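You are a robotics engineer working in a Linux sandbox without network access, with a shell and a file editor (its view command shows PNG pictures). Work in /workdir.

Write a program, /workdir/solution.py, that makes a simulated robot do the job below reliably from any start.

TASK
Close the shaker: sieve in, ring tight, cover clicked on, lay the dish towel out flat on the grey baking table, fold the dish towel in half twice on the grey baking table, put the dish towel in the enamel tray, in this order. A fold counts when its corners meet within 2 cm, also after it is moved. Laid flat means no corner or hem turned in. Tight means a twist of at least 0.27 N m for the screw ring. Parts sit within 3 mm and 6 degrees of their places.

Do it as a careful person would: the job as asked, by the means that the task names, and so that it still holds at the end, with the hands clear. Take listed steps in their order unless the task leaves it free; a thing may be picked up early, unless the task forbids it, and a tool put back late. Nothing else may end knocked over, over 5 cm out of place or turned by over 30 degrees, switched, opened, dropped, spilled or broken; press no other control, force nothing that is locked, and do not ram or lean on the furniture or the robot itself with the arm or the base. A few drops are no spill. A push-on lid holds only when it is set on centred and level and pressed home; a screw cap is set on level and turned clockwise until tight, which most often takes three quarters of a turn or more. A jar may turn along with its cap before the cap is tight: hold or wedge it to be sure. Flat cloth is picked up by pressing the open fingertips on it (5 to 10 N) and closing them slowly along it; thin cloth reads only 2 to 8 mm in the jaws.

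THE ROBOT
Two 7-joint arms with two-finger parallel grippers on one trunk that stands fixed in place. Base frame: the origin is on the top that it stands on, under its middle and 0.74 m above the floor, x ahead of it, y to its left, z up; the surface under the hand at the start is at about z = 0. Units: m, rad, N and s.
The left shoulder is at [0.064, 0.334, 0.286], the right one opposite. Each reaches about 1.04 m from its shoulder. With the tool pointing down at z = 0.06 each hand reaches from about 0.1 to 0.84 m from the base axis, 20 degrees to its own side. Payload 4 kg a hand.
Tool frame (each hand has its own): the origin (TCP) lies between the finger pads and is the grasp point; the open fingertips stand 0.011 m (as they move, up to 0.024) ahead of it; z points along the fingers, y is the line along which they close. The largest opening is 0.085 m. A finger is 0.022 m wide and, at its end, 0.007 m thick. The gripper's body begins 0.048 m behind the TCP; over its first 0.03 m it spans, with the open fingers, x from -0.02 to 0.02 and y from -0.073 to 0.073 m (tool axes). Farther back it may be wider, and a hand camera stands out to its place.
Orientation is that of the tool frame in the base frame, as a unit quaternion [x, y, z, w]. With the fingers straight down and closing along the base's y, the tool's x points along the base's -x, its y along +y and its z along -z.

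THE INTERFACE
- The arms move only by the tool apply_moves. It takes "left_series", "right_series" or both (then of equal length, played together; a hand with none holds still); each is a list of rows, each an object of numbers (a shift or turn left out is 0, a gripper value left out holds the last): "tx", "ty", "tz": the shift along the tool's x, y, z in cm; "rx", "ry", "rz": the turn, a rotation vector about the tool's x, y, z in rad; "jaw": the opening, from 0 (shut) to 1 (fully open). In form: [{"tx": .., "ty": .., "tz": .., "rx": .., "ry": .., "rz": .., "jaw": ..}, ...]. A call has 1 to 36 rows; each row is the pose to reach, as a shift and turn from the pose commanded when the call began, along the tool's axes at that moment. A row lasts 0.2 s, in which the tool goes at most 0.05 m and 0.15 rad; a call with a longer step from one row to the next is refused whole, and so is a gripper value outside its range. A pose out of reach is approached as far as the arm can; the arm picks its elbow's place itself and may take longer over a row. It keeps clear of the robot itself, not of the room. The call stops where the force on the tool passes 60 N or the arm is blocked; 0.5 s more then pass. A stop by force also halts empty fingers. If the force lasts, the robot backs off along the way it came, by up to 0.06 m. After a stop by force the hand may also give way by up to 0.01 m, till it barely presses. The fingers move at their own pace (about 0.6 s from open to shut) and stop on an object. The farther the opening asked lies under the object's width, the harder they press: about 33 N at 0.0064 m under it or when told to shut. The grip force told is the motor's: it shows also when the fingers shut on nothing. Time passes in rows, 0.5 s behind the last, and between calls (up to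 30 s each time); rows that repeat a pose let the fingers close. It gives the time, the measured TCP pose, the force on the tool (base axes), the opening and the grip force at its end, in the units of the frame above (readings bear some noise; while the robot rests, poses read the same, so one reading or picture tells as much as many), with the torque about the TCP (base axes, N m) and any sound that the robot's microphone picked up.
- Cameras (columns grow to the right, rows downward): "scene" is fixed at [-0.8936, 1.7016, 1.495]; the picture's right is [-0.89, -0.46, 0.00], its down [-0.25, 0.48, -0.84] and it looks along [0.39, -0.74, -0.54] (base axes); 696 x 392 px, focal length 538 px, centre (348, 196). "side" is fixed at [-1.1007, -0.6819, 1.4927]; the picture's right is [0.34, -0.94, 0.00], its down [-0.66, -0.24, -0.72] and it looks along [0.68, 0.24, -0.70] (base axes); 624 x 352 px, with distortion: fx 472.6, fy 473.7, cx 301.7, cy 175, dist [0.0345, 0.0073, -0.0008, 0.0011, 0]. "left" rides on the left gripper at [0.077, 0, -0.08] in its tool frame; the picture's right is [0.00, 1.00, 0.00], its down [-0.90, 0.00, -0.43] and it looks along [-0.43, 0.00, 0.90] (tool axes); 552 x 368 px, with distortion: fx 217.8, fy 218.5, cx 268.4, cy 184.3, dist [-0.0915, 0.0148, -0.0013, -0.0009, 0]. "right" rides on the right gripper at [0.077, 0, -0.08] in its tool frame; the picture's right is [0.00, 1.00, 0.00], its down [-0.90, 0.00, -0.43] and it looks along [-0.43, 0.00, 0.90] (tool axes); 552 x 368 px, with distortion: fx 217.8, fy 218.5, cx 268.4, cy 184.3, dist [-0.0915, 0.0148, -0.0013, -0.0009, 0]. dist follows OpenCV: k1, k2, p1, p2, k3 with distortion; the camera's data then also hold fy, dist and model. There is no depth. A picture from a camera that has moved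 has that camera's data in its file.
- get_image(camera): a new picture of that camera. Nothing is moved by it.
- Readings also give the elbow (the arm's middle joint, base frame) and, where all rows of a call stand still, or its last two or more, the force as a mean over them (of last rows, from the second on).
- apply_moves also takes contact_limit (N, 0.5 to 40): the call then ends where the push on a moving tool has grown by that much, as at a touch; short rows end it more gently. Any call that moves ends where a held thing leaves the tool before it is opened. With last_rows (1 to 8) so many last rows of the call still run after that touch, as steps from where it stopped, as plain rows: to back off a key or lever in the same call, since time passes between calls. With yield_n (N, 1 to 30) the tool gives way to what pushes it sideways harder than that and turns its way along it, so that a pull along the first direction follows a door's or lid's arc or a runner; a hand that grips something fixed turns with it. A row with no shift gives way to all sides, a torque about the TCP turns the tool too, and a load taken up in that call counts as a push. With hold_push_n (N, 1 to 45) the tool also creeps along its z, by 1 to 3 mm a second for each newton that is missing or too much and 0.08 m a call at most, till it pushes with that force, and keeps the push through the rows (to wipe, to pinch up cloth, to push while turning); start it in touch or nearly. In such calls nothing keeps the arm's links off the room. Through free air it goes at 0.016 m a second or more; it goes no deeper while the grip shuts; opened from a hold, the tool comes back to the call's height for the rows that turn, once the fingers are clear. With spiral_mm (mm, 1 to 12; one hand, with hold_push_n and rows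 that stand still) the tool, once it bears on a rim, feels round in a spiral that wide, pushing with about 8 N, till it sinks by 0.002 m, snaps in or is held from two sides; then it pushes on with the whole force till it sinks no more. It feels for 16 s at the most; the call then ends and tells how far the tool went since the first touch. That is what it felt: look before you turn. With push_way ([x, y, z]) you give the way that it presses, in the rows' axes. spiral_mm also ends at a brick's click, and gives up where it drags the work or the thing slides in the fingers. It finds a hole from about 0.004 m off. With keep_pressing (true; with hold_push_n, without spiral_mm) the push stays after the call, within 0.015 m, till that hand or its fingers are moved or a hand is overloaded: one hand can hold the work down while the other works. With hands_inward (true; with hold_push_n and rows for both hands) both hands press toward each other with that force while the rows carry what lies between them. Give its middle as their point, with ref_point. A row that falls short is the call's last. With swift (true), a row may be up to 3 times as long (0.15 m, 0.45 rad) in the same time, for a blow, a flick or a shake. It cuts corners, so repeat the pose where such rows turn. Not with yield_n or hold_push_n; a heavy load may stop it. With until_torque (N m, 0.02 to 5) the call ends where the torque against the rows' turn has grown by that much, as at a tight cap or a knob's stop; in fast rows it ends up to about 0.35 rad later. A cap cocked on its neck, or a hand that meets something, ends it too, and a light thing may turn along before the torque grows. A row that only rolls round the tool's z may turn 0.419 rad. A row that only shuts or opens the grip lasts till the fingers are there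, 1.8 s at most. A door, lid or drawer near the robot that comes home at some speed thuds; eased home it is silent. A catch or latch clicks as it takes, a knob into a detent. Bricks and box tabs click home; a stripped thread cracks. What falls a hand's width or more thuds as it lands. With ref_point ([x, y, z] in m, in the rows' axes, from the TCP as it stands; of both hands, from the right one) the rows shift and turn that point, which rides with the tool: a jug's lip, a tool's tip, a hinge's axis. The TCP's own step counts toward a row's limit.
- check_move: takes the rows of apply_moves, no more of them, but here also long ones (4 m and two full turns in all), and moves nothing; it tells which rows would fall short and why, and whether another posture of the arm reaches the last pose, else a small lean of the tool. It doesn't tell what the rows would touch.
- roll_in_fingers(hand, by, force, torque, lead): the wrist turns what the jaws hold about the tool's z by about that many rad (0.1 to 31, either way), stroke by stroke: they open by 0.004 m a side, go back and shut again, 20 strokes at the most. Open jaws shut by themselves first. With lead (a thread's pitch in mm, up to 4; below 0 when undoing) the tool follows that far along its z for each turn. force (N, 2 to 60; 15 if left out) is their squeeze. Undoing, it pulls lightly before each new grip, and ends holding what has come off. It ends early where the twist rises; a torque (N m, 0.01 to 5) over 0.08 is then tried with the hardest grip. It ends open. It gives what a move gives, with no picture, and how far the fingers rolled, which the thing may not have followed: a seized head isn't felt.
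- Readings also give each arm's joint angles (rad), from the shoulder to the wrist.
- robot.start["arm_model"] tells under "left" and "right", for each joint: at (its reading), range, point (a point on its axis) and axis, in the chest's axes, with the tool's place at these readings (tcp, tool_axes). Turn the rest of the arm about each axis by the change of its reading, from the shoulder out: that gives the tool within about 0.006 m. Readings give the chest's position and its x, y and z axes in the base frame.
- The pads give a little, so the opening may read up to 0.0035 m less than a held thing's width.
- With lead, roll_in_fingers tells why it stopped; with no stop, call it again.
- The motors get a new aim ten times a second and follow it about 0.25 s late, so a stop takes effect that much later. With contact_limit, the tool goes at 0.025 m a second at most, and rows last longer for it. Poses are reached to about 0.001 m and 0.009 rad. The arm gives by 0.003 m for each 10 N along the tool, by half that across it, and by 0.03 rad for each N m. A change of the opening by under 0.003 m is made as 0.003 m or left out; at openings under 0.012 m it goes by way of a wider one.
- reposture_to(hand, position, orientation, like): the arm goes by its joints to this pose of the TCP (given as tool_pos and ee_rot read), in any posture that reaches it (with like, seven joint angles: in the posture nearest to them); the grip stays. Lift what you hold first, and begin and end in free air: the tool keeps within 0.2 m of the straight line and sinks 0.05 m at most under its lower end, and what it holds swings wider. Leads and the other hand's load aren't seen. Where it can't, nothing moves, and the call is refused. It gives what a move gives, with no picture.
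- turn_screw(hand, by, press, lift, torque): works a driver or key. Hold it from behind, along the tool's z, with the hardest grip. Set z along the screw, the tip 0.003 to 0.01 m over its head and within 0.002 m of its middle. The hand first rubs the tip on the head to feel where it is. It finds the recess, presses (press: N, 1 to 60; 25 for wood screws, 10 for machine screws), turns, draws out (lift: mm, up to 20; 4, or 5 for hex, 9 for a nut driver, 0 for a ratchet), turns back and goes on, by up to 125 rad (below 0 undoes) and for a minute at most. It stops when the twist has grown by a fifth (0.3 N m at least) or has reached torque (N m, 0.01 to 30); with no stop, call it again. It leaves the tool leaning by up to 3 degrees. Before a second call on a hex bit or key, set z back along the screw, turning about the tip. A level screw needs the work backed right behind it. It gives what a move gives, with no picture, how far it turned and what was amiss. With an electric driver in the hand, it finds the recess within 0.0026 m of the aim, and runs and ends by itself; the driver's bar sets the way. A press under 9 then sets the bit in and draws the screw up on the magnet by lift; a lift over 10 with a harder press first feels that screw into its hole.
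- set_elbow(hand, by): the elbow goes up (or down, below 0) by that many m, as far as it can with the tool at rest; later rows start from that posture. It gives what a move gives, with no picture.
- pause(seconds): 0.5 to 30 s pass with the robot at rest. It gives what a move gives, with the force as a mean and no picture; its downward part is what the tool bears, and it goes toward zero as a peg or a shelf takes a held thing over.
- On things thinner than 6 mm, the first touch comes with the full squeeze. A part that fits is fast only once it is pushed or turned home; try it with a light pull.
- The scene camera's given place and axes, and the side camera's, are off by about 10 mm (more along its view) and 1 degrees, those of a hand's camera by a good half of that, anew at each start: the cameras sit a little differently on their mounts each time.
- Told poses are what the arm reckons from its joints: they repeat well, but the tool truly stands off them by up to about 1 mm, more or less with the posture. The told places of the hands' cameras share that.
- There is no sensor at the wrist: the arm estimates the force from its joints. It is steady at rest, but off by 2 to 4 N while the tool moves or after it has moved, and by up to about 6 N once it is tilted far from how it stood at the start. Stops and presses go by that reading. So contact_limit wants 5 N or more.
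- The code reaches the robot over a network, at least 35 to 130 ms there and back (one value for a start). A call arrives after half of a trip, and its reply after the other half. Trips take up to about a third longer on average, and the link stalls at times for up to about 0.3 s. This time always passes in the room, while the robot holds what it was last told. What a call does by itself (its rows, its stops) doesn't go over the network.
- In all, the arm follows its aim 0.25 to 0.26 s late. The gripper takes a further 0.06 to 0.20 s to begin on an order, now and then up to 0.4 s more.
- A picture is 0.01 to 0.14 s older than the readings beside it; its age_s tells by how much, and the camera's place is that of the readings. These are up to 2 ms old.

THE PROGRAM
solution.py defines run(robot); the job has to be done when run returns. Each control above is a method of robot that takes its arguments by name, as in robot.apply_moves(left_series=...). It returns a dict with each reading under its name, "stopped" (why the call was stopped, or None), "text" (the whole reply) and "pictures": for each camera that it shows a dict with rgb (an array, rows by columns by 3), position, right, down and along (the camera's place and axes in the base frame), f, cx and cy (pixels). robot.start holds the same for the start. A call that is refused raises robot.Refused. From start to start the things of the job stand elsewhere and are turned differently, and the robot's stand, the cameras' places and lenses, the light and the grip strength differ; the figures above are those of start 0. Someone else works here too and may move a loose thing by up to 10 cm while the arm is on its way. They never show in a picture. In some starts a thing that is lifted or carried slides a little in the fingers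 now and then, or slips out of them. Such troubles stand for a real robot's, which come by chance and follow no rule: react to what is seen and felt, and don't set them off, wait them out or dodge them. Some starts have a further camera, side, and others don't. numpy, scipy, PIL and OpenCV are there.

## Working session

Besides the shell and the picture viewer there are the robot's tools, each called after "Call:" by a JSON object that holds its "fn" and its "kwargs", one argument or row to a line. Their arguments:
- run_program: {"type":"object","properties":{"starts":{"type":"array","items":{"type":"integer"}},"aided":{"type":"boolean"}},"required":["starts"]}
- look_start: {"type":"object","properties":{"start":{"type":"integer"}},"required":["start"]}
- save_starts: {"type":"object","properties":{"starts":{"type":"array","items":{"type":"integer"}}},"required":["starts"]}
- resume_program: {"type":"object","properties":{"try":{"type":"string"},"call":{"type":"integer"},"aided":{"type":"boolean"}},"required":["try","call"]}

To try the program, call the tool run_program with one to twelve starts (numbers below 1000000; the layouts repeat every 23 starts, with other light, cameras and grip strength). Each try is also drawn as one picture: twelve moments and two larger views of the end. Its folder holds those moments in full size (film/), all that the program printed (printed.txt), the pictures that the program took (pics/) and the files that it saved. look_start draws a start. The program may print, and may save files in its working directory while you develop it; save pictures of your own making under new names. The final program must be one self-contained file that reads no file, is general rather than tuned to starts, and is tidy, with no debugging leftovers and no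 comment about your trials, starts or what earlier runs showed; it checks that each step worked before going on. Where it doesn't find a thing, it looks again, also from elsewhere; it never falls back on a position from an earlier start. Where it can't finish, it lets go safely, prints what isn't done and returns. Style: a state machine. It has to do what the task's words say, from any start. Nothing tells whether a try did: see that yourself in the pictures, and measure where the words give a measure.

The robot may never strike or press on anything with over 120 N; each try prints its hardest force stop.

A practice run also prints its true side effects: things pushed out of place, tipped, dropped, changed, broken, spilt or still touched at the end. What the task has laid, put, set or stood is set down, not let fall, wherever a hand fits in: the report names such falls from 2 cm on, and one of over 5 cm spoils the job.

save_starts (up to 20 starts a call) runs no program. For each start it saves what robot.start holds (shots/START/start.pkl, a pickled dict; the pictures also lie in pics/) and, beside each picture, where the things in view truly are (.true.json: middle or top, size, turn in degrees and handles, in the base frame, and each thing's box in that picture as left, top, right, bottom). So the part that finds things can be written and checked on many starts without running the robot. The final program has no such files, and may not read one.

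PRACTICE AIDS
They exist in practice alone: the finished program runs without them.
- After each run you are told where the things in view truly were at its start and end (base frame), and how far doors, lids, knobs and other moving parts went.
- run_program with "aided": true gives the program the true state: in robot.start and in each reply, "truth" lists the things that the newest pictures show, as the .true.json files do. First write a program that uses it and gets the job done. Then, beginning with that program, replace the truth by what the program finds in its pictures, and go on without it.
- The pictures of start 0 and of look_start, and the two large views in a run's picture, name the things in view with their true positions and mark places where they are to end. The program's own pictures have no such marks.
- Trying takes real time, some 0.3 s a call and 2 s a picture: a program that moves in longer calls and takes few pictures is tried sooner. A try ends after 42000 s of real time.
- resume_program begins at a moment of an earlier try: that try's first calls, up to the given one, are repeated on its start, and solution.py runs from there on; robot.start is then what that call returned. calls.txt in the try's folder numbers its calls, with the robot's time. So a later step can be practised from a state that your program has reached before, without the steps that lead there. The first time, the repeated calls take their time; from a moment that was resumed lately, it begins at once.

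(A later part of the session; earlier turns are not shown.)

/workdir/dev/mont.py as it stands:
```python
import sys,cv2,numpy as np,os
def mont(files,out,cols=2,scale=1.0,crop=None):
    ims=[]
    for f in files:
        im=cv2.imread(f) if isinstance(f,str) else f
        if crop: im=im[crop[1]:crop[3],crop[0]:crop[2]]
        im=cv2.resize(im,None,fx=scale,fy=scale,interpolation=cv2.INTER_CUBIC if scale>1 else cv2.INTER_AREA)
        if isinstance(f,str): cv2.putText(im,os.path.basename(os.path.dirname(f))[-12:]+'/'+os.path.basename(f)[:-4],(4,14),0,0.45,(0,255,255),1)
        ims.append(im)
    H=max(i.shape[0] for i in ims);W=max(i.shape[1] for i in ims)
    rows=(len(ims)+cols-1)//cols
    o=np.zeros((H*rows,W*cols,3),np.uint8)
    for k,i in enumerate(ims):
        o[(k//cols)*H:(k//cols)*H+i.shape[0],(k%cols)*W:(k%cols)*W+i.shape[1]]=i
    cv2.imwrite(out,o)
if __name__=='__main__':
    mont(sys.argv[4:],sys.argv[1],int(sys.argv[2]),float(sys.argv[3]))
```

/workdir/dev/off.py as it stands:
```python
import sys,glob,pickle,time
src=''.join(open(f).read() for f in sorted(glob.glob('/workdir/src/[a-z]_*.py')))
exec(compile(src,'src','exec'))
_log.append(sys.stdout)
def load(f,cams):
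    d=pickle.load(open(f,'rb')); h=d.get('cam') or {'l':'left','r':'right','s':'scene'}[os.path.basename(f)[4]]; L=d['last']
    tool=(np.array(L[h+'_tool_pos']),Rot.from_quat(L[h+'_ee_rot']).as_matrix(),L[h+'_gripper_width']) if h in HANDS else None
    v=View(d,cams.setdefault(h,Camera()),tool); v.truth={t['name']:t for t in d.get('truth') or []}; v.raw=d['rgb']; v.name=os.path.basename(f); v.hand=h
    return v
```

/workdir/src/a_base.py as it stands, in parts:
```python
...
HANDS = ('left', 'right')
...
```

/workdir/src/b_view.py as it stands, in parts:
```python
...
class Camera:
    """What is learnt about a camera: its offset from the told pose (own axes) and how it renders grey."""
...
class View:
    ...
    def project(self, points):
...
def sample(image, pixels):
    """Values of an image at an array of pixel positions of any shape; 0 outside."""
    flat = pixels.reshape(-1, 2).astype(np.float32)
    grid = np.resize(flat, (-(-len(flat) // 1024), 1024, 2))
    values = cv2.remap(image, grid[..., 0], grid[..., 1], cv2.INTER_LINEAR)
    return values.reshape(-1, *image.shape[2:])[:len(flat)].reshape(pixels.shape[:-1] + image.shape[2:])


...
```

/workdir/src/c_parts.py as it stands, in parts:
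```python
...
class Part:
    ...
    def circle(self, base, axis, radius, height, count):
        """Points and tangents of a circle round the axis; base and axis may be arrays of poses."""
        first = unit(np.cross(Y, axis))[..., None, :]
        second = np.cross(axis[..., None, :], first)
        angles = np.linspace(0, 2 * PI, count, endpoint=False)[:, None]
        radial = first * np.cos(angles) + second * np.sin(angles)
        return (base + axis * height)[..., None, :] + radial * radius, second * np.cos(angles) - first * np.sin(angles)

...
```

```bash
cd /workdir/runs/058_start6 && sed -n '/STATE second fold/,/STATE find tray/p' log.txt | cut -c1-200; ls *.png | tr '\n' ' '; python3 ../../dev/mont.py ../../v/a.png 3 0.62 p047map.png p069map.png p085map.png p0*lshut.png p09*apex.png p09*landed.png p103map.png p103r.png
```

```text
STATE second fold call 85 t 459.1
86 apply t=462.9(7) l [0.4703, 0.2182, 0.2804] F[1.4, -2.1, 0.1] w0.0799 g0
87 apply t=467.1(7) l [0.4515, 0.2551, 0.0785] F[-0.2, -0.5, 0.5] w0.0799 g0 r [0.4501, 0.0465, 0.0782] F[0.9, 1.6, -2.0] w0.0799 g0
88 apply t=468.2(4) l [0.4529, 0.2557, 0.0183] F[0.2, -1.8, 2.3] w0.0799 g0 r [0.4503, 0.0459, 0.0181] F[0.4, -0.2, 0.1] w0.0799 g0
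89 apply t=472.5(54) l [0.4516, 0.2557, 0.0258] F[-1.1, -3.4, 10.7] w0.0052 g28 r [0.4509, 0.0488, 0.0267] F[0.6, 0.3, 9.4] w0.0044 g42
GAPS shut (313 38 3) (313 41 1) (586 43 1) (581 39 23) 01:3 32:22 03:268 12:273 02:273 13:268 0.4
92 apply t=477.8(70) l [0.3151, 0.1762, 0.2023] F[0.8, -2.2, 2.5] w0.0037 g42 r [0.5204, 0.197, 0.1969] F[-0.2, -0.3, -1.1] w0.0044 g41
GAPS apex (532 191 36) (526 197 34) (503 196 37) (501 232 48) 01:8 32:37 03:52 12:23 02:29 13:45 0.08
94 apply t=481.7(58) l [0.3393, -0.0709, 0.0313] F[0.2, -1.7, 1.5] w0.0037 g42 r [0.5443, -0.0493, 0.0306] F[-0.6, 0.5, -0.3] w0.0044 g42
GAPS landed (544 92 4) (536 102 2) (516 102 6) (517 95 27) 01:12 32:22 03:35 12:20 02:29 13:32 0.25
96 apply t=482.9(14) l [0.3386, -0.0713, 0.035] F[0.2, -0.3, 0.7] w0.0248 g0 r [0.5436, -0.0496, 0.0346] F[0.3, -1.0, -1.7] w0.0255 g0
97 apply t=484.5(15) l [0.3426, -0.1002, 0.097] F[-1.2, -2.1, 2.2] w0.0248 g0 r [0.5485, -0.0788, 0.0967] F[1.0, 1.3, -1.7] w0.0255 g0
STATE find tray call 97 t 484.5
film.png p005l.png p006map.png p006r.png p011lwipe.png p012rwipe.png p015lwiped.png p016rwiped.png p021lwipe.png p022rwipe.png p025lwiped.png p026rwiped.png p028l.png p029map.png p029r.png p034lshut.png p035rshut.png p039ltaut.png p041llaid.png p042rlaid.png p046l.png p047map.png p047r.png p051lwipe.png p052rwipe.png p055lwiped.png p056rwiped.png p061lwipe.png p062rwipe.png p065lwiped.png p066rwiped.png p068l.png p069map.png p069r.png p074lshut.png p075rshut.png p077rapex.png p079rlanded.png p084l.png p085map.png p085r.png p090lshut.png p091rshut.png p093rapex.png p095rlanded.png p099r.png p101l.png p102map.png p102r.png [ WARN:0@0.085] global loadsave.cpp:275 findDecoder imread_('p103map.png'): can't open/read file: check file path/integrity
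Traceback (most recent call last):
  File "/workdir/runs/058_start6/../../dev/mont.py", line 17, in <module>
    mont(sys.argv[4:],sys.argv[1],int(sys.argv[2]),float(sys.argv[3]))
    ~~~~^^^^^^^^^^^^^^^^^^^^^^^^^^^^^^^^^^^^^^^^^^^^^^^^^^^^^^^^^^^^^^
  File "/workdir/runs/058_start6/../../dev/mont.py", line 7, in mont
    im=cv2.resize(im,None,fx=scale,fy=scale,interpolation=cv2.INTER_CUBIC if scale>1 else cv2.INTER_AREA)
cv2.error: OpenCV(4.12.0) /io/opencv/modules/imgproc/src/resize.cpp:4208: error: (-215:Assertion failed) !ssize.empty() in function 'resize'
```

View /workdir/v/a.png

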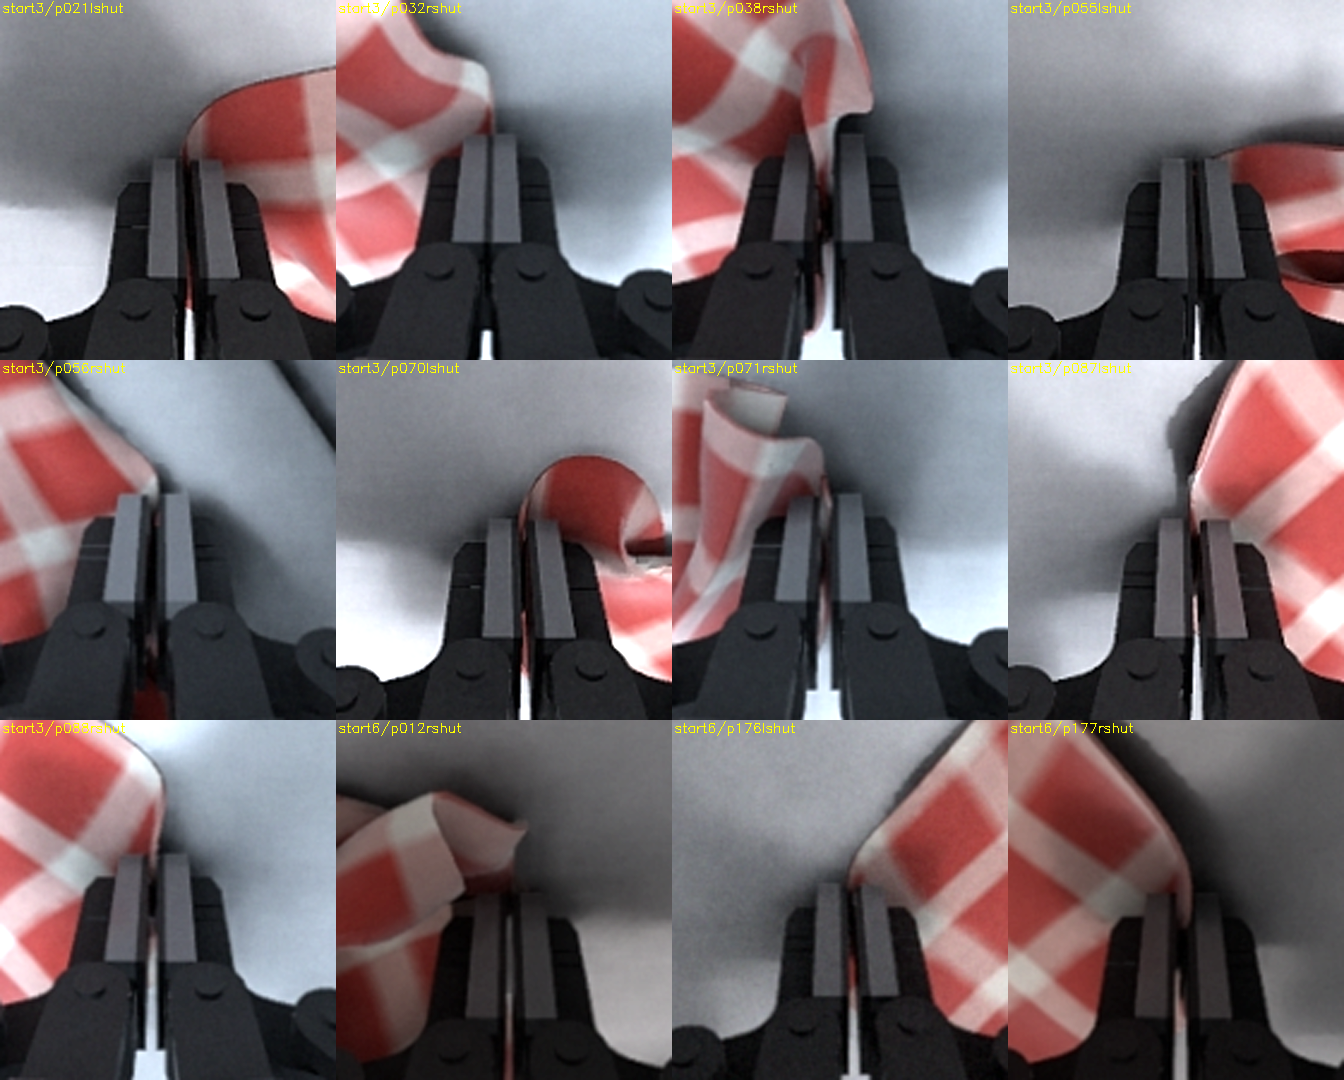

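```bash
cd /workdir && for r in 043 044 045; do for d in runs/${r}_*; do echo $d; grep -E "GAPS" $d/log.txt | cut -c1-140; done; done | tail -40; sed -n 1,80p dev/fold_head.py
```

```text
runs/043_start0
GAPS after1 (630 -242 1) (642 210 1) (302 228 1) (293 -216 12) 01:452 32:444 03:338 12:340 02:573 13:550 0.92
GAPS apex1 (631 -72 19) (622 -67 20) (282 -68 24) (297 -85 33) 01:10 32:24 03:334 12:340 02:349 13:325 0.06
GAPS end1 (630 -5 2) (624 4 1) (279 13 1) (291 7 12) 01:10 32:17 03:339 12:345 02:351 13:333 0.49
GAPS top1 (630 -5 2) (624 4 1) (280 13 1) (291 7 12) 01:10 32:16 03:339 12:344 02:350 13:333 0.5
GAPS after2 (593 -7 2) (590 2 1) (320 5 1) (332 4 13) 01:9 32:17 03:261 12:270 02:273 13:258 0.41
GAPS apex2 (589 145 37) (578 141 36) (586 138 34) (572 106 50) 01:11 32:38 03:44 12:8 02:8 13:38 0.07
GAPS end2 (572 52 3) (565 54 3) (572 54 1) (547 20 1) 01:7 32:42 03:40 12:7 02:2 13:38 0.25
GAPS top2 (571 53 3) (565 54 3) (572 54 1) (547 20 1) 01:6 32:42 03:40 12:7 02:2 13:38 0.26
runs/044_start0
GAPS after2 (594 -7 2) (590 2 1) (321 6 1) (332 5 13) 01:9 32:16 03:262 12:269 02:273 13:258 0.4
GAPS apex2 (554 190 36) (547 186 36) (553 184 33) (554 152 49) 01:8 32:35 03:40 12:7 02:6 13:37 0.06
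GAPS end2 (570 95 4) (565 94 3) (570 97 1) (561 62 1) 01:5 32:36 03:34 12:6 02:3 13:32 0.24
runs/045_start0
GAPS before3 (570 95 4) (565 95 3) (570 97 1) (561 63 1) 01:5 32:35 03:33 12:5 02:3 13:32 0.26
GAPS after3 (556 89 5) (556 92 3) (562 94 1) (553 60 1) 01:3 32:35 03:29 12:6 02:8 13:32 0.25
GAPS mid (463 -300 5) (462 -297 3) (465 -292 1) (476 -326 1) 01:3 32:35 03:29 12:6 02:9 13:32 0.25
GAPS tray (276 -556 10) (277 -550 8) (287 -553 6) (293 -578 5) 01:6 32:25 03:28 12:10 02:12 13:32 0.26
GAPS top3 (277 -556 10) (278 -550 8) (287 -553 6) (293 -578 5) 01:6 32:25 03:27 12:9 02:11 13:31 0.26
def pinch(arms,eyes,spots,w,push,clearance,before=(),tag='',pre=False):
    goals={h:touching(p,ax,w,clearance) for h,(p,ax) in spots.items()}
    arms.go(*before,{h:to(goals[h]+Z*0.04,spots[h][1],w) for h in spots},{h:to(goals[h]) for h in spots})
    if pre: snap(eyes,'before'+tag,list(spots))
    rows=[{}]*2+[{'jaw':float(x/OPEN)} for x in np.arange(w-0.01,0.012,-0.01)]+[{'jaw':0}]
    arms.call('apply_moves',**{h+'_series':rows for h in spots},hold_push_n=push)
    snap(eyes,'after'+tag,list(spots)[:1])
def fold(arms,eyes,length,start,turn,way,tag,lean=0.0,drag=0.05):
    held={h:(arms.place(h)+arms.axes(h)[:,2]*tip_ahead(0),arms.axes(h)) for h in HANDS}; mid=at_height(sum(p for p,_ in held.values())/2,0); R=turned(Z*turn)
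    def both(p,z,R=R,width=0,a=0,back=0):
        L=turned(np.cross(Z,way)*a*lean)
        return {h:to(at_height(p+R@(q-mid),z)-(L@R@ax)[:,2]*(tip_ahead(0)+back),L@R@ax,width) for h,(q,ax) in held.items()}
    arms.go(both(mid,length*0.8,np.eye(3)),both(mid,length+0.015,np.eye(3)),both(start,length+0.012),soft=3); snap(eyes,'apex'+tag,['right'])
    c=corners(arms)
    if norm(c[0]-c[1])>0.06: raise Failed('fell')
    T=length+drag
    arms.go(*[both(start+way*s,z,a=a) for s,z,a in ((0.065,length-0.033,0.2),(0.125,length-0.083,0.5),(T-0.038,0.04,0.9),(T,0.013,1))],soft=3); snap(eyes,'end'+tag,['right'])
    arms.go({**both(start+way*T,0.013+0.006*lean,width=0.025,a=1),'rows':2})
    arms.leave(both(start+way*(T+0.01),0.02,width=None,a=1,back=0.06))
    return start+way*T
def fold1(arms,eyes):
    c=peek(eyes); c[:,2]=0; c[3]=c[0]+c[2]-c[1]
    far,near=(c[0]+c[1])/2,(c[2]+c[3])/2; u=unit(far-near); a=heading(u); w=0.046
    spots={'left':(far-u*0.020,down(a+PI,0.05)),'right':(near+u*0.016,down(a+PI,0))}
    pinch(arms,eyes,spots,w,10,0.003,[{'left':to((0.56,0.15,0.15),spots['left'][1],w),'right':to((0.38,-0.15,0.15),spots['right'][1],w)}],'1')
    end=fold(arms,eyes,LONG/2,vec(0.46,-0.07,0),-a,Y,'1')
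    arms.leave({'left':to((0.5,0.27,0.17),down(PI/2),OPEN),'right':to((0.42,0.0,0.17),down(PI/2),OPEN)}); snap(eyes,'top1')
def fold2(arms,eyes,land=-100,lean=0.75,end=(0.42,-0.06,0)):
    c=peek(eyes); c[:,2]=0
    u=unit(c[0]-c[3]) if abs(norm(c[0]-c[3])-SHORT)<0.004 else unit(c[1]-c[2]); v=np.cross(Z,u); mid=c[1]-u*(SHORT/2+0.002)+u*((c[0]-c[1])@u)/2; hem=mid+v*max(0,(c[0]-c[1])@v); crease=mid+v*((c[0]-c[1])@v/2+LONG/2-0.002); a=heading(u)
    spots={'right':(hem+v*0.014,down(a+0.5*PI)),'left':(crease-v*0.018,down(a+0.5*PI))}
    pinch(arms,eyes,spots,0.08,10,0.006,(),'2')
    way=turned(Z*math.radians(land))[:,0]
    end=fold(arms,eyes,SHORT/2,vec(*end)-way*(SHORT/2+0.05),math.radians(land+180)-a,way,'2',lean)
    arms.leave({'left':to((0.36,0.15,0.2),down(PI),OPEN),'right':to((0.48,-0.2,0.16),down(PI*1.2),OPEN)}); snap(eyes,'top2')
```

```bash
cd /workdir/runs/058_start6 && python3 ../../dev/mont.py ../../v/a.png 3 0.62 p047map.png p069map.png p085map.png p090lshut.png p091rshut.png p093rapex.png p095rlanded.png p102map.png p102r.png
```

```text
(no output)
```

View /workdir/v/a.png

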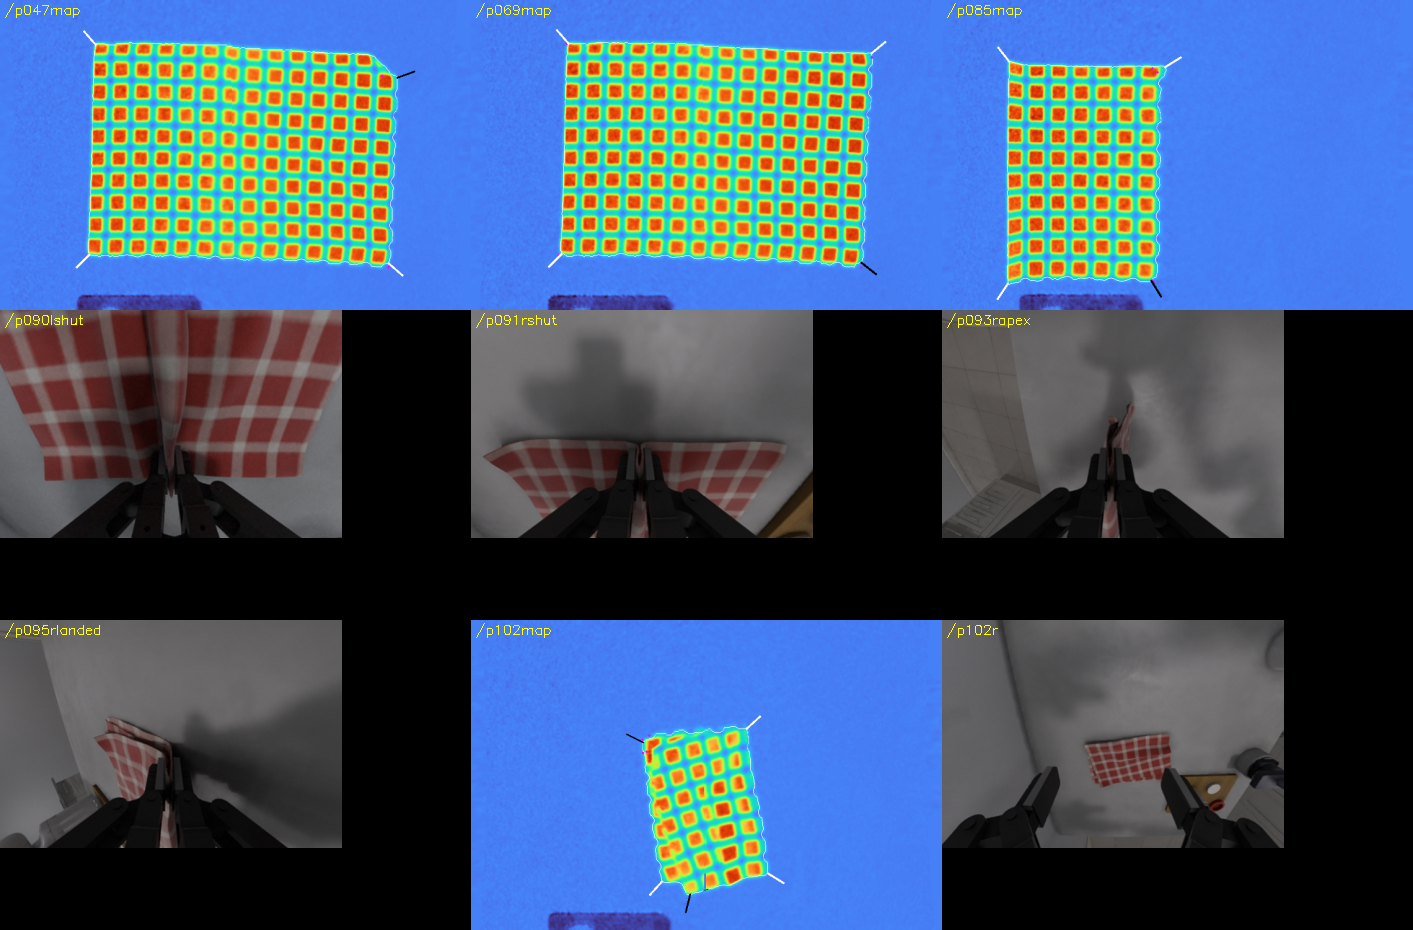

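```bash
cd /workdir/runs/058_start6 && python3 - <<'E'
import cv2,numpy as np
def crop(f,x0,y0,x1,y1,w=680):
    im=cv2.imread(f)[y0:y1,x0:x1]; s=w/im.shape[1]; im=cv2.convertScaleAbs(cv2.resize(im,None,fx=s,fy=s,interpolation=cv2.INTER_CUBIC),alpha=1.9); return cv2.copyMakeBorder(im,0,max(0,480-im.shape[0]),0,0,0)[:480]
a=crop('p102r.png',215,170,395,297); b=crop('p101l.png',150,120,400,296); c=crop('p090lshut.png',20,0,532,360); d=crop('p095rlanded.png',120,140,380,323)
cv2.imwrite('../../v/a.png',np.vstack([np.hstack([a,b]),np.hstack([c,d])]))
E
```

```text
(no output)
```

View /workdir/v/a.png

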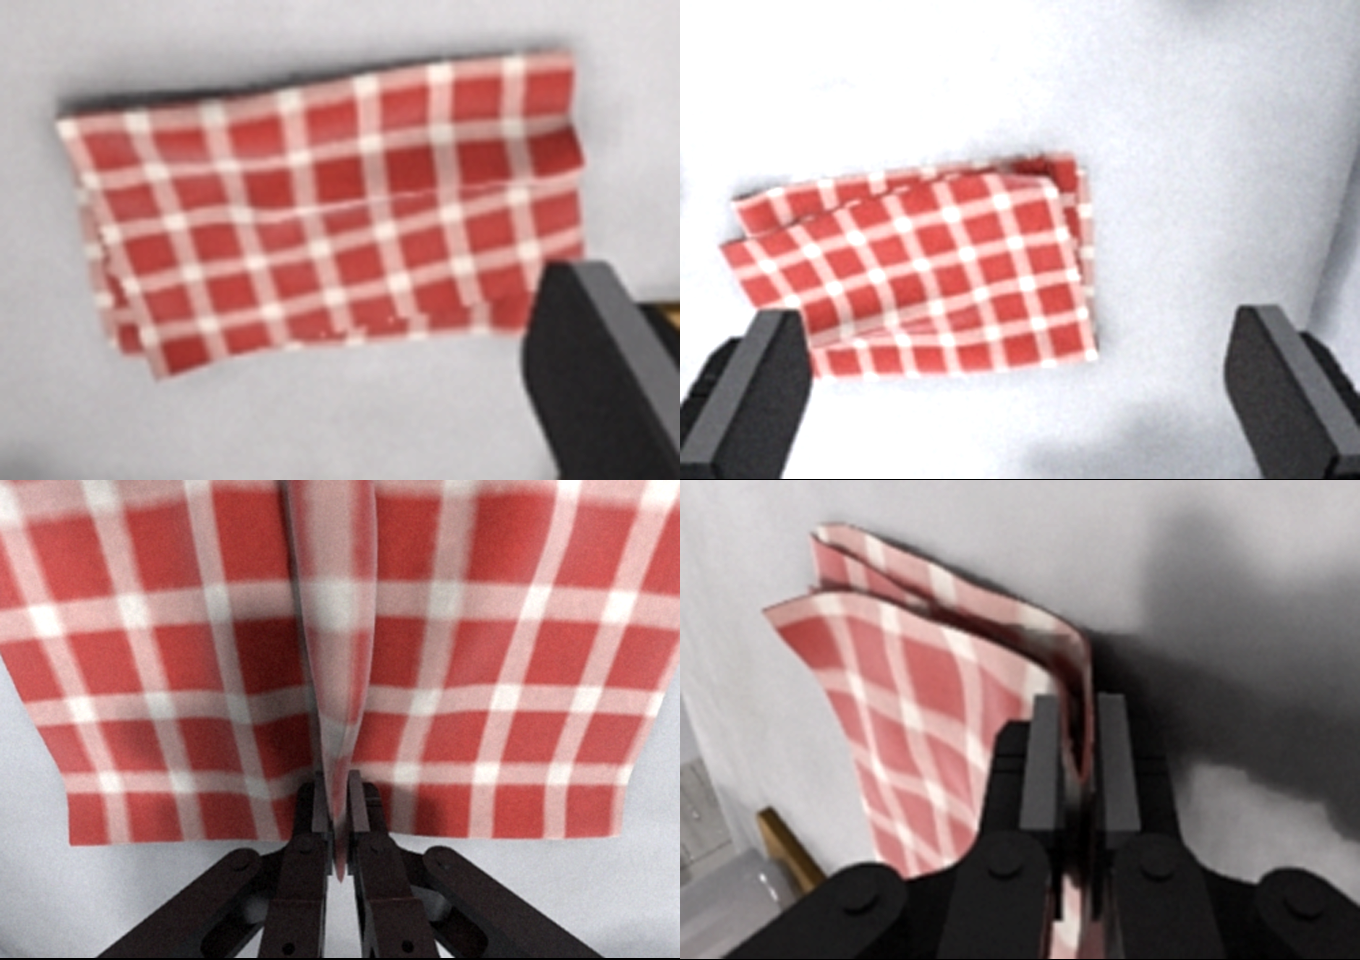

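```bash
cd /workdir && cat > /tmp/t5.py <<'E'
exec(open('/workdir/dev/off.py').read())
cams0,can,red=pickle.load(open('/workdir/dev/state_6.pkl','rb')); cams={}
for h in HANDS: cams[h]=Camera(); cams[h].mount,cams[h].grey=cams0[h]
ims=[]
for n in ('p084l','p090l','p091r'):
    v=load('/workdir/runs/058_start6/%s.pkl'%n,cams)
    g=np.moveaxis(np.mgrid[0.65:0.25:-0.001,0.32:-0.02:-0.001],0,-1); P=np.concatenate([g,0.003+0*g[...,:1]],-1)
    im=sample(v.raw.astype(np.float32),v.project(P)); im=np.clip(im[...,::-1]*1.9,0,255).astype(np.uint8).copy()
    for p in ((0.4516,0.2557),(0.4509,0.0488)): cv2.circle(im,(int((0.32-p[1])*1000),int((0.65-p[0])*1000)),3,(0,255,0),-1)
    ims.append(cv2.resize(im,None,fx=1.35,fy=1.35))
cv2.imwrite('/workdir/v/a.png',np.hstack(ims))
E
python3 /tmp/t5.py; grep -lE "after2|hold_push" runs/0[34]*/log.txt | head -20; for d in runs/03[4-9]* runs/04[0-4]*; do echo $d; grep -B1 -E "GAPS (after|apex|end)2" $d/log.txt | cut -c1-160; done
```

```text
runs/038_start0/log.txt
runs/039_start0/log.txt
runs/040_start0/log.txt
runs/041_start0/log.txt
runs/043_start0/log.txt
runs/044_start0/log.txt
runs/034_start3
runs/034_start6
runs/035_start3
runs/035_start6
runs/036_start0
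runs/037_start0
runs/038_start0
21 apply t=125.8(41) l [0.4415, -0.0364, 0.027] F[-2.1, 0.6, 11.4] w0.0120 r [0.4395, -0.2259, 0.0261] F[0.9, -1.2, 10.6] w0.0120
GAPS after2 (604 -21 1) (590 -10 1) (301 -11 2) (321 -35 1) 01:17 32:31 03:283 12:289 02:303 13:270 0.42
24 apply t=128.4(25) l [0.2892, -0.0239, 0.1977] F[0.7, 0.3, 1.0] w0.0115 r [0.2904, -0.2163, 0.2013] F[-0.3, 0.0, -0.6] w0.0112
GAPS apex2 (424 -169 1) (314 -14 19) (281 -7 35) (274 -139 1) 01:190 32:136 03:152 12:37 02:218 13:132 0.17
27 apply t=131.1(33) l [0.5281, -0.0252, 0.0362] F[-0.6, 0.2, 0.8] w0.0115 r [0.5279, -0.2143, 0.0358] F[-1.9, 0.5, 1.8] w0.0115
GAPS end2 (465 -171 1) (379 -11 2) (387 0 3) (285 -189 1) 01:181 32:214 03:180 12:13 02:187 13:201 0.32
runs/039_start0
5 apply t=124.6(32) l [0.4478, -0.0319, 0.0267] F[-1.4, 0.5, 10.8] w0.0024 g32 r [0.4471, -0.2323, 0.026] F[0.3, 0.0, 8.6] w0.0045 g32
GAPS after2 (616 -25 1) (598 -13 2) (296 -6 4) (308 -33 1) 01:21 32:29 03:308 12:302 02:320 13:290 0.46
8 apply t=127.1(15) l [0.2883, -0.0179, 0.1985] F[-0.1, 0.3, 0.4] w0.0024 g32 r [0.2906, -0.2208, 0.2011] F[1.5, 0.6, 0.3] w0.0045 g32
GAPS apex2 (361 -62 1) (299 -6 21) (267 8 29) (305 -94 1) 01:85 32:112 03:64 12:35 02:120 13:90 0.12
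runs/040_start0
3 apply t=125.7(25) l [0.4484, -0.034, 0.0268] F[-1.1, -0.5, 10.4] w0.0045 g32 r [0.4473, -0.2321, 0.0258] F[0.5, -1.6, 9.0] w0.0040 g32
GAPS after2 (578 -11 1) (569 -4 1) (312 -7 2) (332 -31 1) 01:11 32:31 03:246 12:257 02:266 13:238 0.39
6 apply t=128.2(17) l [0.2881, -0.0192, 0.1986] F[0.5, 0.4, 0.5] w0.0045 g32 r [0.2888, -0.2199, 0.2002] F[0.0, 0.9, 0.0] w0.0040 g32
GAPS apex2 (296 0 37) (301 3 41) (275 5 38) (293 -12 45) 01:7 32:25 03:14 12:26 02:21 13:17 0.06
runs/041_start0
3 apply t=125.6(20) l [0.4483, -0.0349, 0.0268] F[-0.5, -0.1, 10.3] w0.0048 g20 r [0.4471, -0.2321, 0.0259] F[1.2, -1.3, 9.3] w0.0045 g21
GAPS after2 (577 -12 1) (568 -4 1) (312 -8 2) (331 -32 1) 01:12 32:30 03:246 12:256 02:265 13:238 0.39
6 apply t=128.8(19) l [0.289, -0.0192, 0.1969] F[-0.3, -0.3, -0.3] w0.0048 g20 r [0.2901, -0.2197, 0.2004] F[-0.3, 1.3, -0.1] w0.0045 g20
GAPS apex2 (296 0 35) (298 1 39) (273 4 36) (293 -13 43) 01:4 32:27 03:15 12:25 02:23 13:15 0.06
8 apply t=131.4(19) l [0.527, -0.0213, 0.0377] F[-0.5, -1.2, 4.2] w0.0048 g21 r [0.5279, -0.2192, 0.035] F[-2.0, 1.1, -0.5] w0.0045 g20
GAPS end2 (394 2 1) (406 4 1) (387 4 8) (391 -6 3) 01:12 32:11 03:8 12:20 02:10 13:18 0.23
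runs/042_start0
runs/043_start0
16 apply t=129.6(29) l [0.4661, 0.2325, 0.0263] F[-0.3, 0.5, 9.6] w0.0035 g33 r [0.4595, 0.0252, 0.0263] F[-1.0, 0.5, 10.1] w0.0040 g32
GAPS after2 (593 -7 2) (590 2 1) (320 5 1) (332 4 13) 01:9 32:17 03:261 12:270 02:273 13:258 0.41
18 apply t=134.0(32) l [0.3569, 0.1719, 0.2002] F[0.3, 0.9, 0.2] w0.0035 g32 r [0.5578, 0.1361, 0.1976] F[-0.6, 0.8, -0.8] w0.0040 g33
GAPS apex2 (589 145 37) (578 141 36) (586 138 34) (572 106 50) 01:11 32:38 03:44 12:8 02:8 13:38 0.07
20 apply t=137.0(23) l [0.3151, -0.0589, 0.0306] F[-1.1, 1.9, 1.2] w0.0032 g33 r [0.5182, -0.0938, 0.0315] F[-1.6, 1.2, 1.0] w0.0040 g33
GAPS end2 (572 52 3) (565 54 3) (572 54 1) (547 20 1) 01:7 32:42 03:40 12:7 02:2 13:38 0.25
runs/044_start0
3 apply t=133.8(57) l [0.4659, 0.2328, 0.0262] F[-1.2, 1.0, 10.3] w0.0040 g8 r [0.4594, 0.0245, 0.0263] F[-1.7, -1.4, 10.9] w0.0040 g32
GAPS after2 (594 -7 2) (590 2 1) (321 6 1) (332 5 13) 01:9 32:16 03:262 12:269 02:273 13:258 0.4
5 apply t=138.6(32) l [0.3269, 0.1398, 0.1998] F[0.7, 1.1, -0.6] w0.0040 g8 r [0.531, 0.1698, 0.1967] F[-0.5, 0.1, 0.9] w0.0040 g32
GAPS apex2 (554 190 36) (547 186 36) (553 184 33) (554 152 49) 01:8 32:35 03:40 12:7 02:6 13:37 0.06
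7 apply t=141.3(20) l [0.3598, -0.089, 0.0322] F[0.6, 0.9, 2.3] w0.0040 g7 r [0.5656, -0.0597, 0.0328] F[-2.1, 1.8, 0.6] w0.0040 g32
GAPS end2 (570 95 4) (565 94 3) (570 97 1) (561 62 1) 01:5 32:36 03:34 12:6 02:3 13:32 0.24
```

View /workdir/v/a.png

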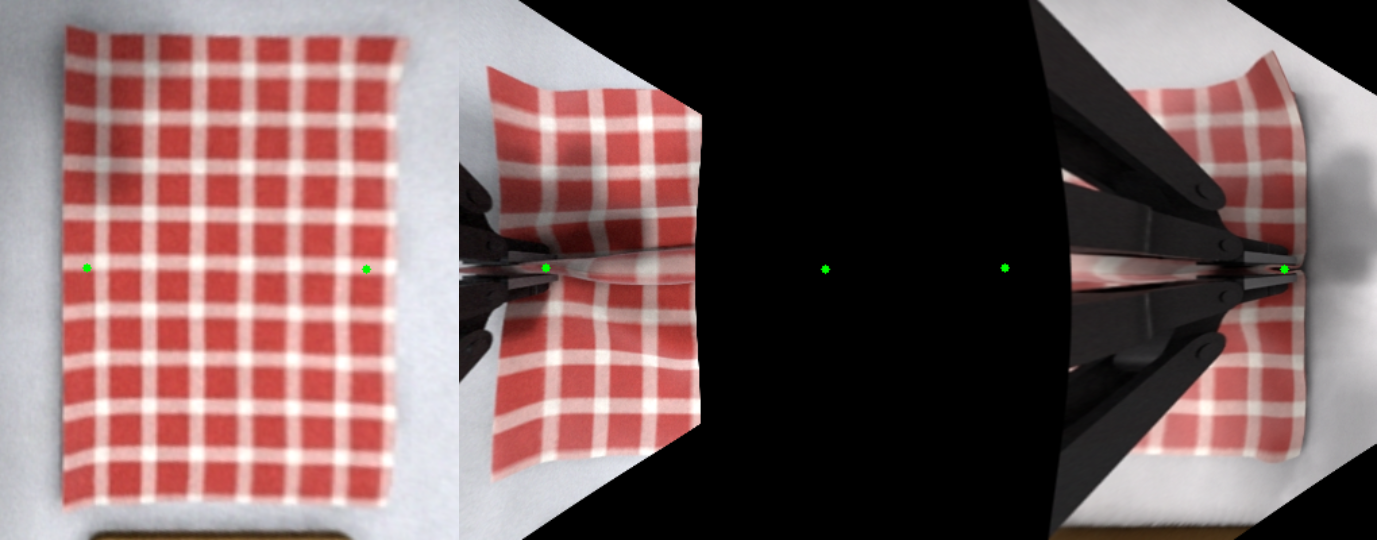

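```bash
cd /workdir && for d in runs/05[0-5]*; do echo $d; grep -E "GAPS|FAILED" $d/log.txt | cut -c1-125; done; cd runs/058_start6; python3 - <<'E'
import cv2,numpy as np
def crop(f,x0,y0,x1,y1,w=450):
    im=cv2.imread(f)[y0:y1,x0:x1]; s=w/im.shape[1]; im=cv2.convertScaleAbs(cv2.resize(im,None,fx=s,fy=s,interpolation=cv2.INTER_CUBIC),alpha=1.9); cv2.putText(im,f,(2,12),0,0.45,(0,255,255),1); return im
ims=[crop(f,126,60,426,300) for f in ('p052rwipe.png','p056rwiped.png','p051lwipe.png','p055lwiped.png','p062rwipe.png','p066rwiped.png')]
cv2.imwrite('../../v/a.png',np.vstack([np.hstack(ims[:3]),np.hstack(ims[3:])]))
E
```

```text
runs/050_start3
GAPS a (267 -236 19) (281 228 21) (600 246 1) (564 -208 1) 01:464 32:455 03:298 12:320 02:586 13:520 0.98
GAPS b (267 -236 19) (281 228 21) (600 246 1) (543 -187 1) 01:464 32:436 03:280 12:320 02:586 13:491 0.96
GAPS c (267 -236 19) (281 228 21) (600 246 1) (557 -204 1) 01:464 32:452 03:292 12:320 02:586 13:513 0.97
GAPS b (267 -236 19) (281 228 21) (600 246 1) (538 -182 0) 01:464 32:432 03:276 12:320 02:586 13:484 0.95
GAPS c (267 -236 19) (281 228 21) (600 246 1) (553 -200 1) 01:464 32:448 03:288 12:320 02:586 13:507 0.97
runs/051_start3
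GAPS shut (286 -254 15) (289 218 21) (609 232 1) (564 -205 1) 01:472 32:439 03:282 12:320 02:583 13:504 0.92
GAPS z40 (275 -251 15) (289 218 21) (609 232 1) (574 -213 1) 01:469 32:446 03:301 12:320 02:587 13:517 0.96
GAPS z80 (275 -251 15) (289 218 21) (609 232 1) (574 -213 1) 01:469 32:446 03:301 12:320 02:587 13:517 0.96
GAPS z120 (275 -251 15) (289 218 21) (609 232 1) (574 -213 1) 01:469 32:446 03:301 12:320 02:587 13:517 0.96
GAPS z90 (275 -251 15) (289 218 21) (609 232 1) (574 -213 1) 01:469 32:446 03:301 12:320 02:587 13:517 0.96
GAPS z50 (275 -251 15) (289 218 21) (609 232 1) (574 -213 1) 01:469 32:446 03:301 12:320 02:587 13:517 0.96
GAPS z25 (275 -251 15) (289 218 21) (609 232 1) (574 -213 1) 01:469 32:446 03:301 12:320 02:587 13:517 0.96
GAPS z10 (275 -251 15) (289 218 21) (609 232 1) (574 -213 1) 01:469 32:446 03:301 12:320 02:587 13:517 0.96
GAPS end (275 -251 15) (289 218 21) (609 232 1) (574 -213 1) 01:469 32:446 03:301 12:320 02:587 13:517 0.96
runs/052_start3
GAPS shut (285 -250 17) (280 221 21) (599 247 1) (555 -210 1) 01:471 32:459 03:273 12:320 02:588 13:511 0.95
GAPS z40 (290 -254 17) (280 217 21) (599 247 1) (542 -209 1) 01:471 32:459 03:256 12:321 02:588 13:500 0.93
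GAPS z80 (314 -272 17) (285 198 21) (603 233 1) (497 -220 32) 01:470 32:466 03:190 12:320 02:582 13:468 0.86
GAPS z130 (351 -289 17) (293 178 21) (612 205 1) (490 -223 85) 01:470 32:452 03:168 12:320 02:558 13:451 0.81
GAPS z90 (352 -289 17) (293 178 21) (612 206 1) (527 -223 39) 01:470 32:438 03:188 12:320 02:559 13:464 0.82
GAPS z50 (352 -289 17) (293 178 21) (612 206 1) (546 -204 1) 01:470 32:415 03:212 12:320 02:559 13:458 0.82
GAPS z25 (349 -289 16) (293 178 21) (612 206 1) (545 -199 1) 01:470 32:410 03:216 12:320 02:560 13:453 0.82
GAPS z10 (340 -290 10) (293 178 21) (612 206 1) (536 -208 1) 01:470 32:420 03:212 12:320 02:565 13:456 0.82
GAPS end (350 -292 3) (293 178 21) (612 207 1) (553 -194 1) 01:473 32:405 03:225 12:320 02:563 13:454 0.83
runs/053_start3
GAPS survey (267 -236 19) (281 228 21) (600 246 1) (564 -208 1) 01:464 32:455 03:298 12:320 02:586 13:520 0.98
GAPS shut (261 -223 13) (282 230 16) (597 238 1) (556 -214 1) 01:453 32:453 03:295 12:315 02:570 13:521 0.95
GAPS taut (295 -246 379) (296 244 378) (284 246 38) (279 -231 48) 01:490 32:477 03:331 12:340 02:598 13:578 0.09
GAPS laid (655 -238 17) (657 238 21) (328 244 6) (378 -230 1) 01:476 32:476 03:277 12:329 02:582 13:545 0.98
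GAPS survey (663 -245 15) (671 242 4) (328 244 6) (378 -230 1) 01:487 32:476 03:285 12:343 02:592 13:555 0.98
FAILED the towel's edge is not in view
runs/054_start3
GAPS survey (663 -245 15) (671 242 4) (328 244 6) (378 -230 1) 01:487 32:476 03:285 12:343 02:592 13:555 0.98
FAILED the left hand would come too near the furniture
runs/055_start3
GAPS survey (663 -245 15) (671 242 4) (328 244 6) (378 -230 1) 01:487 32:476 03:285 12:343 02:592 13:555 0.98
FAILED the right hand would come too near the furniture
```

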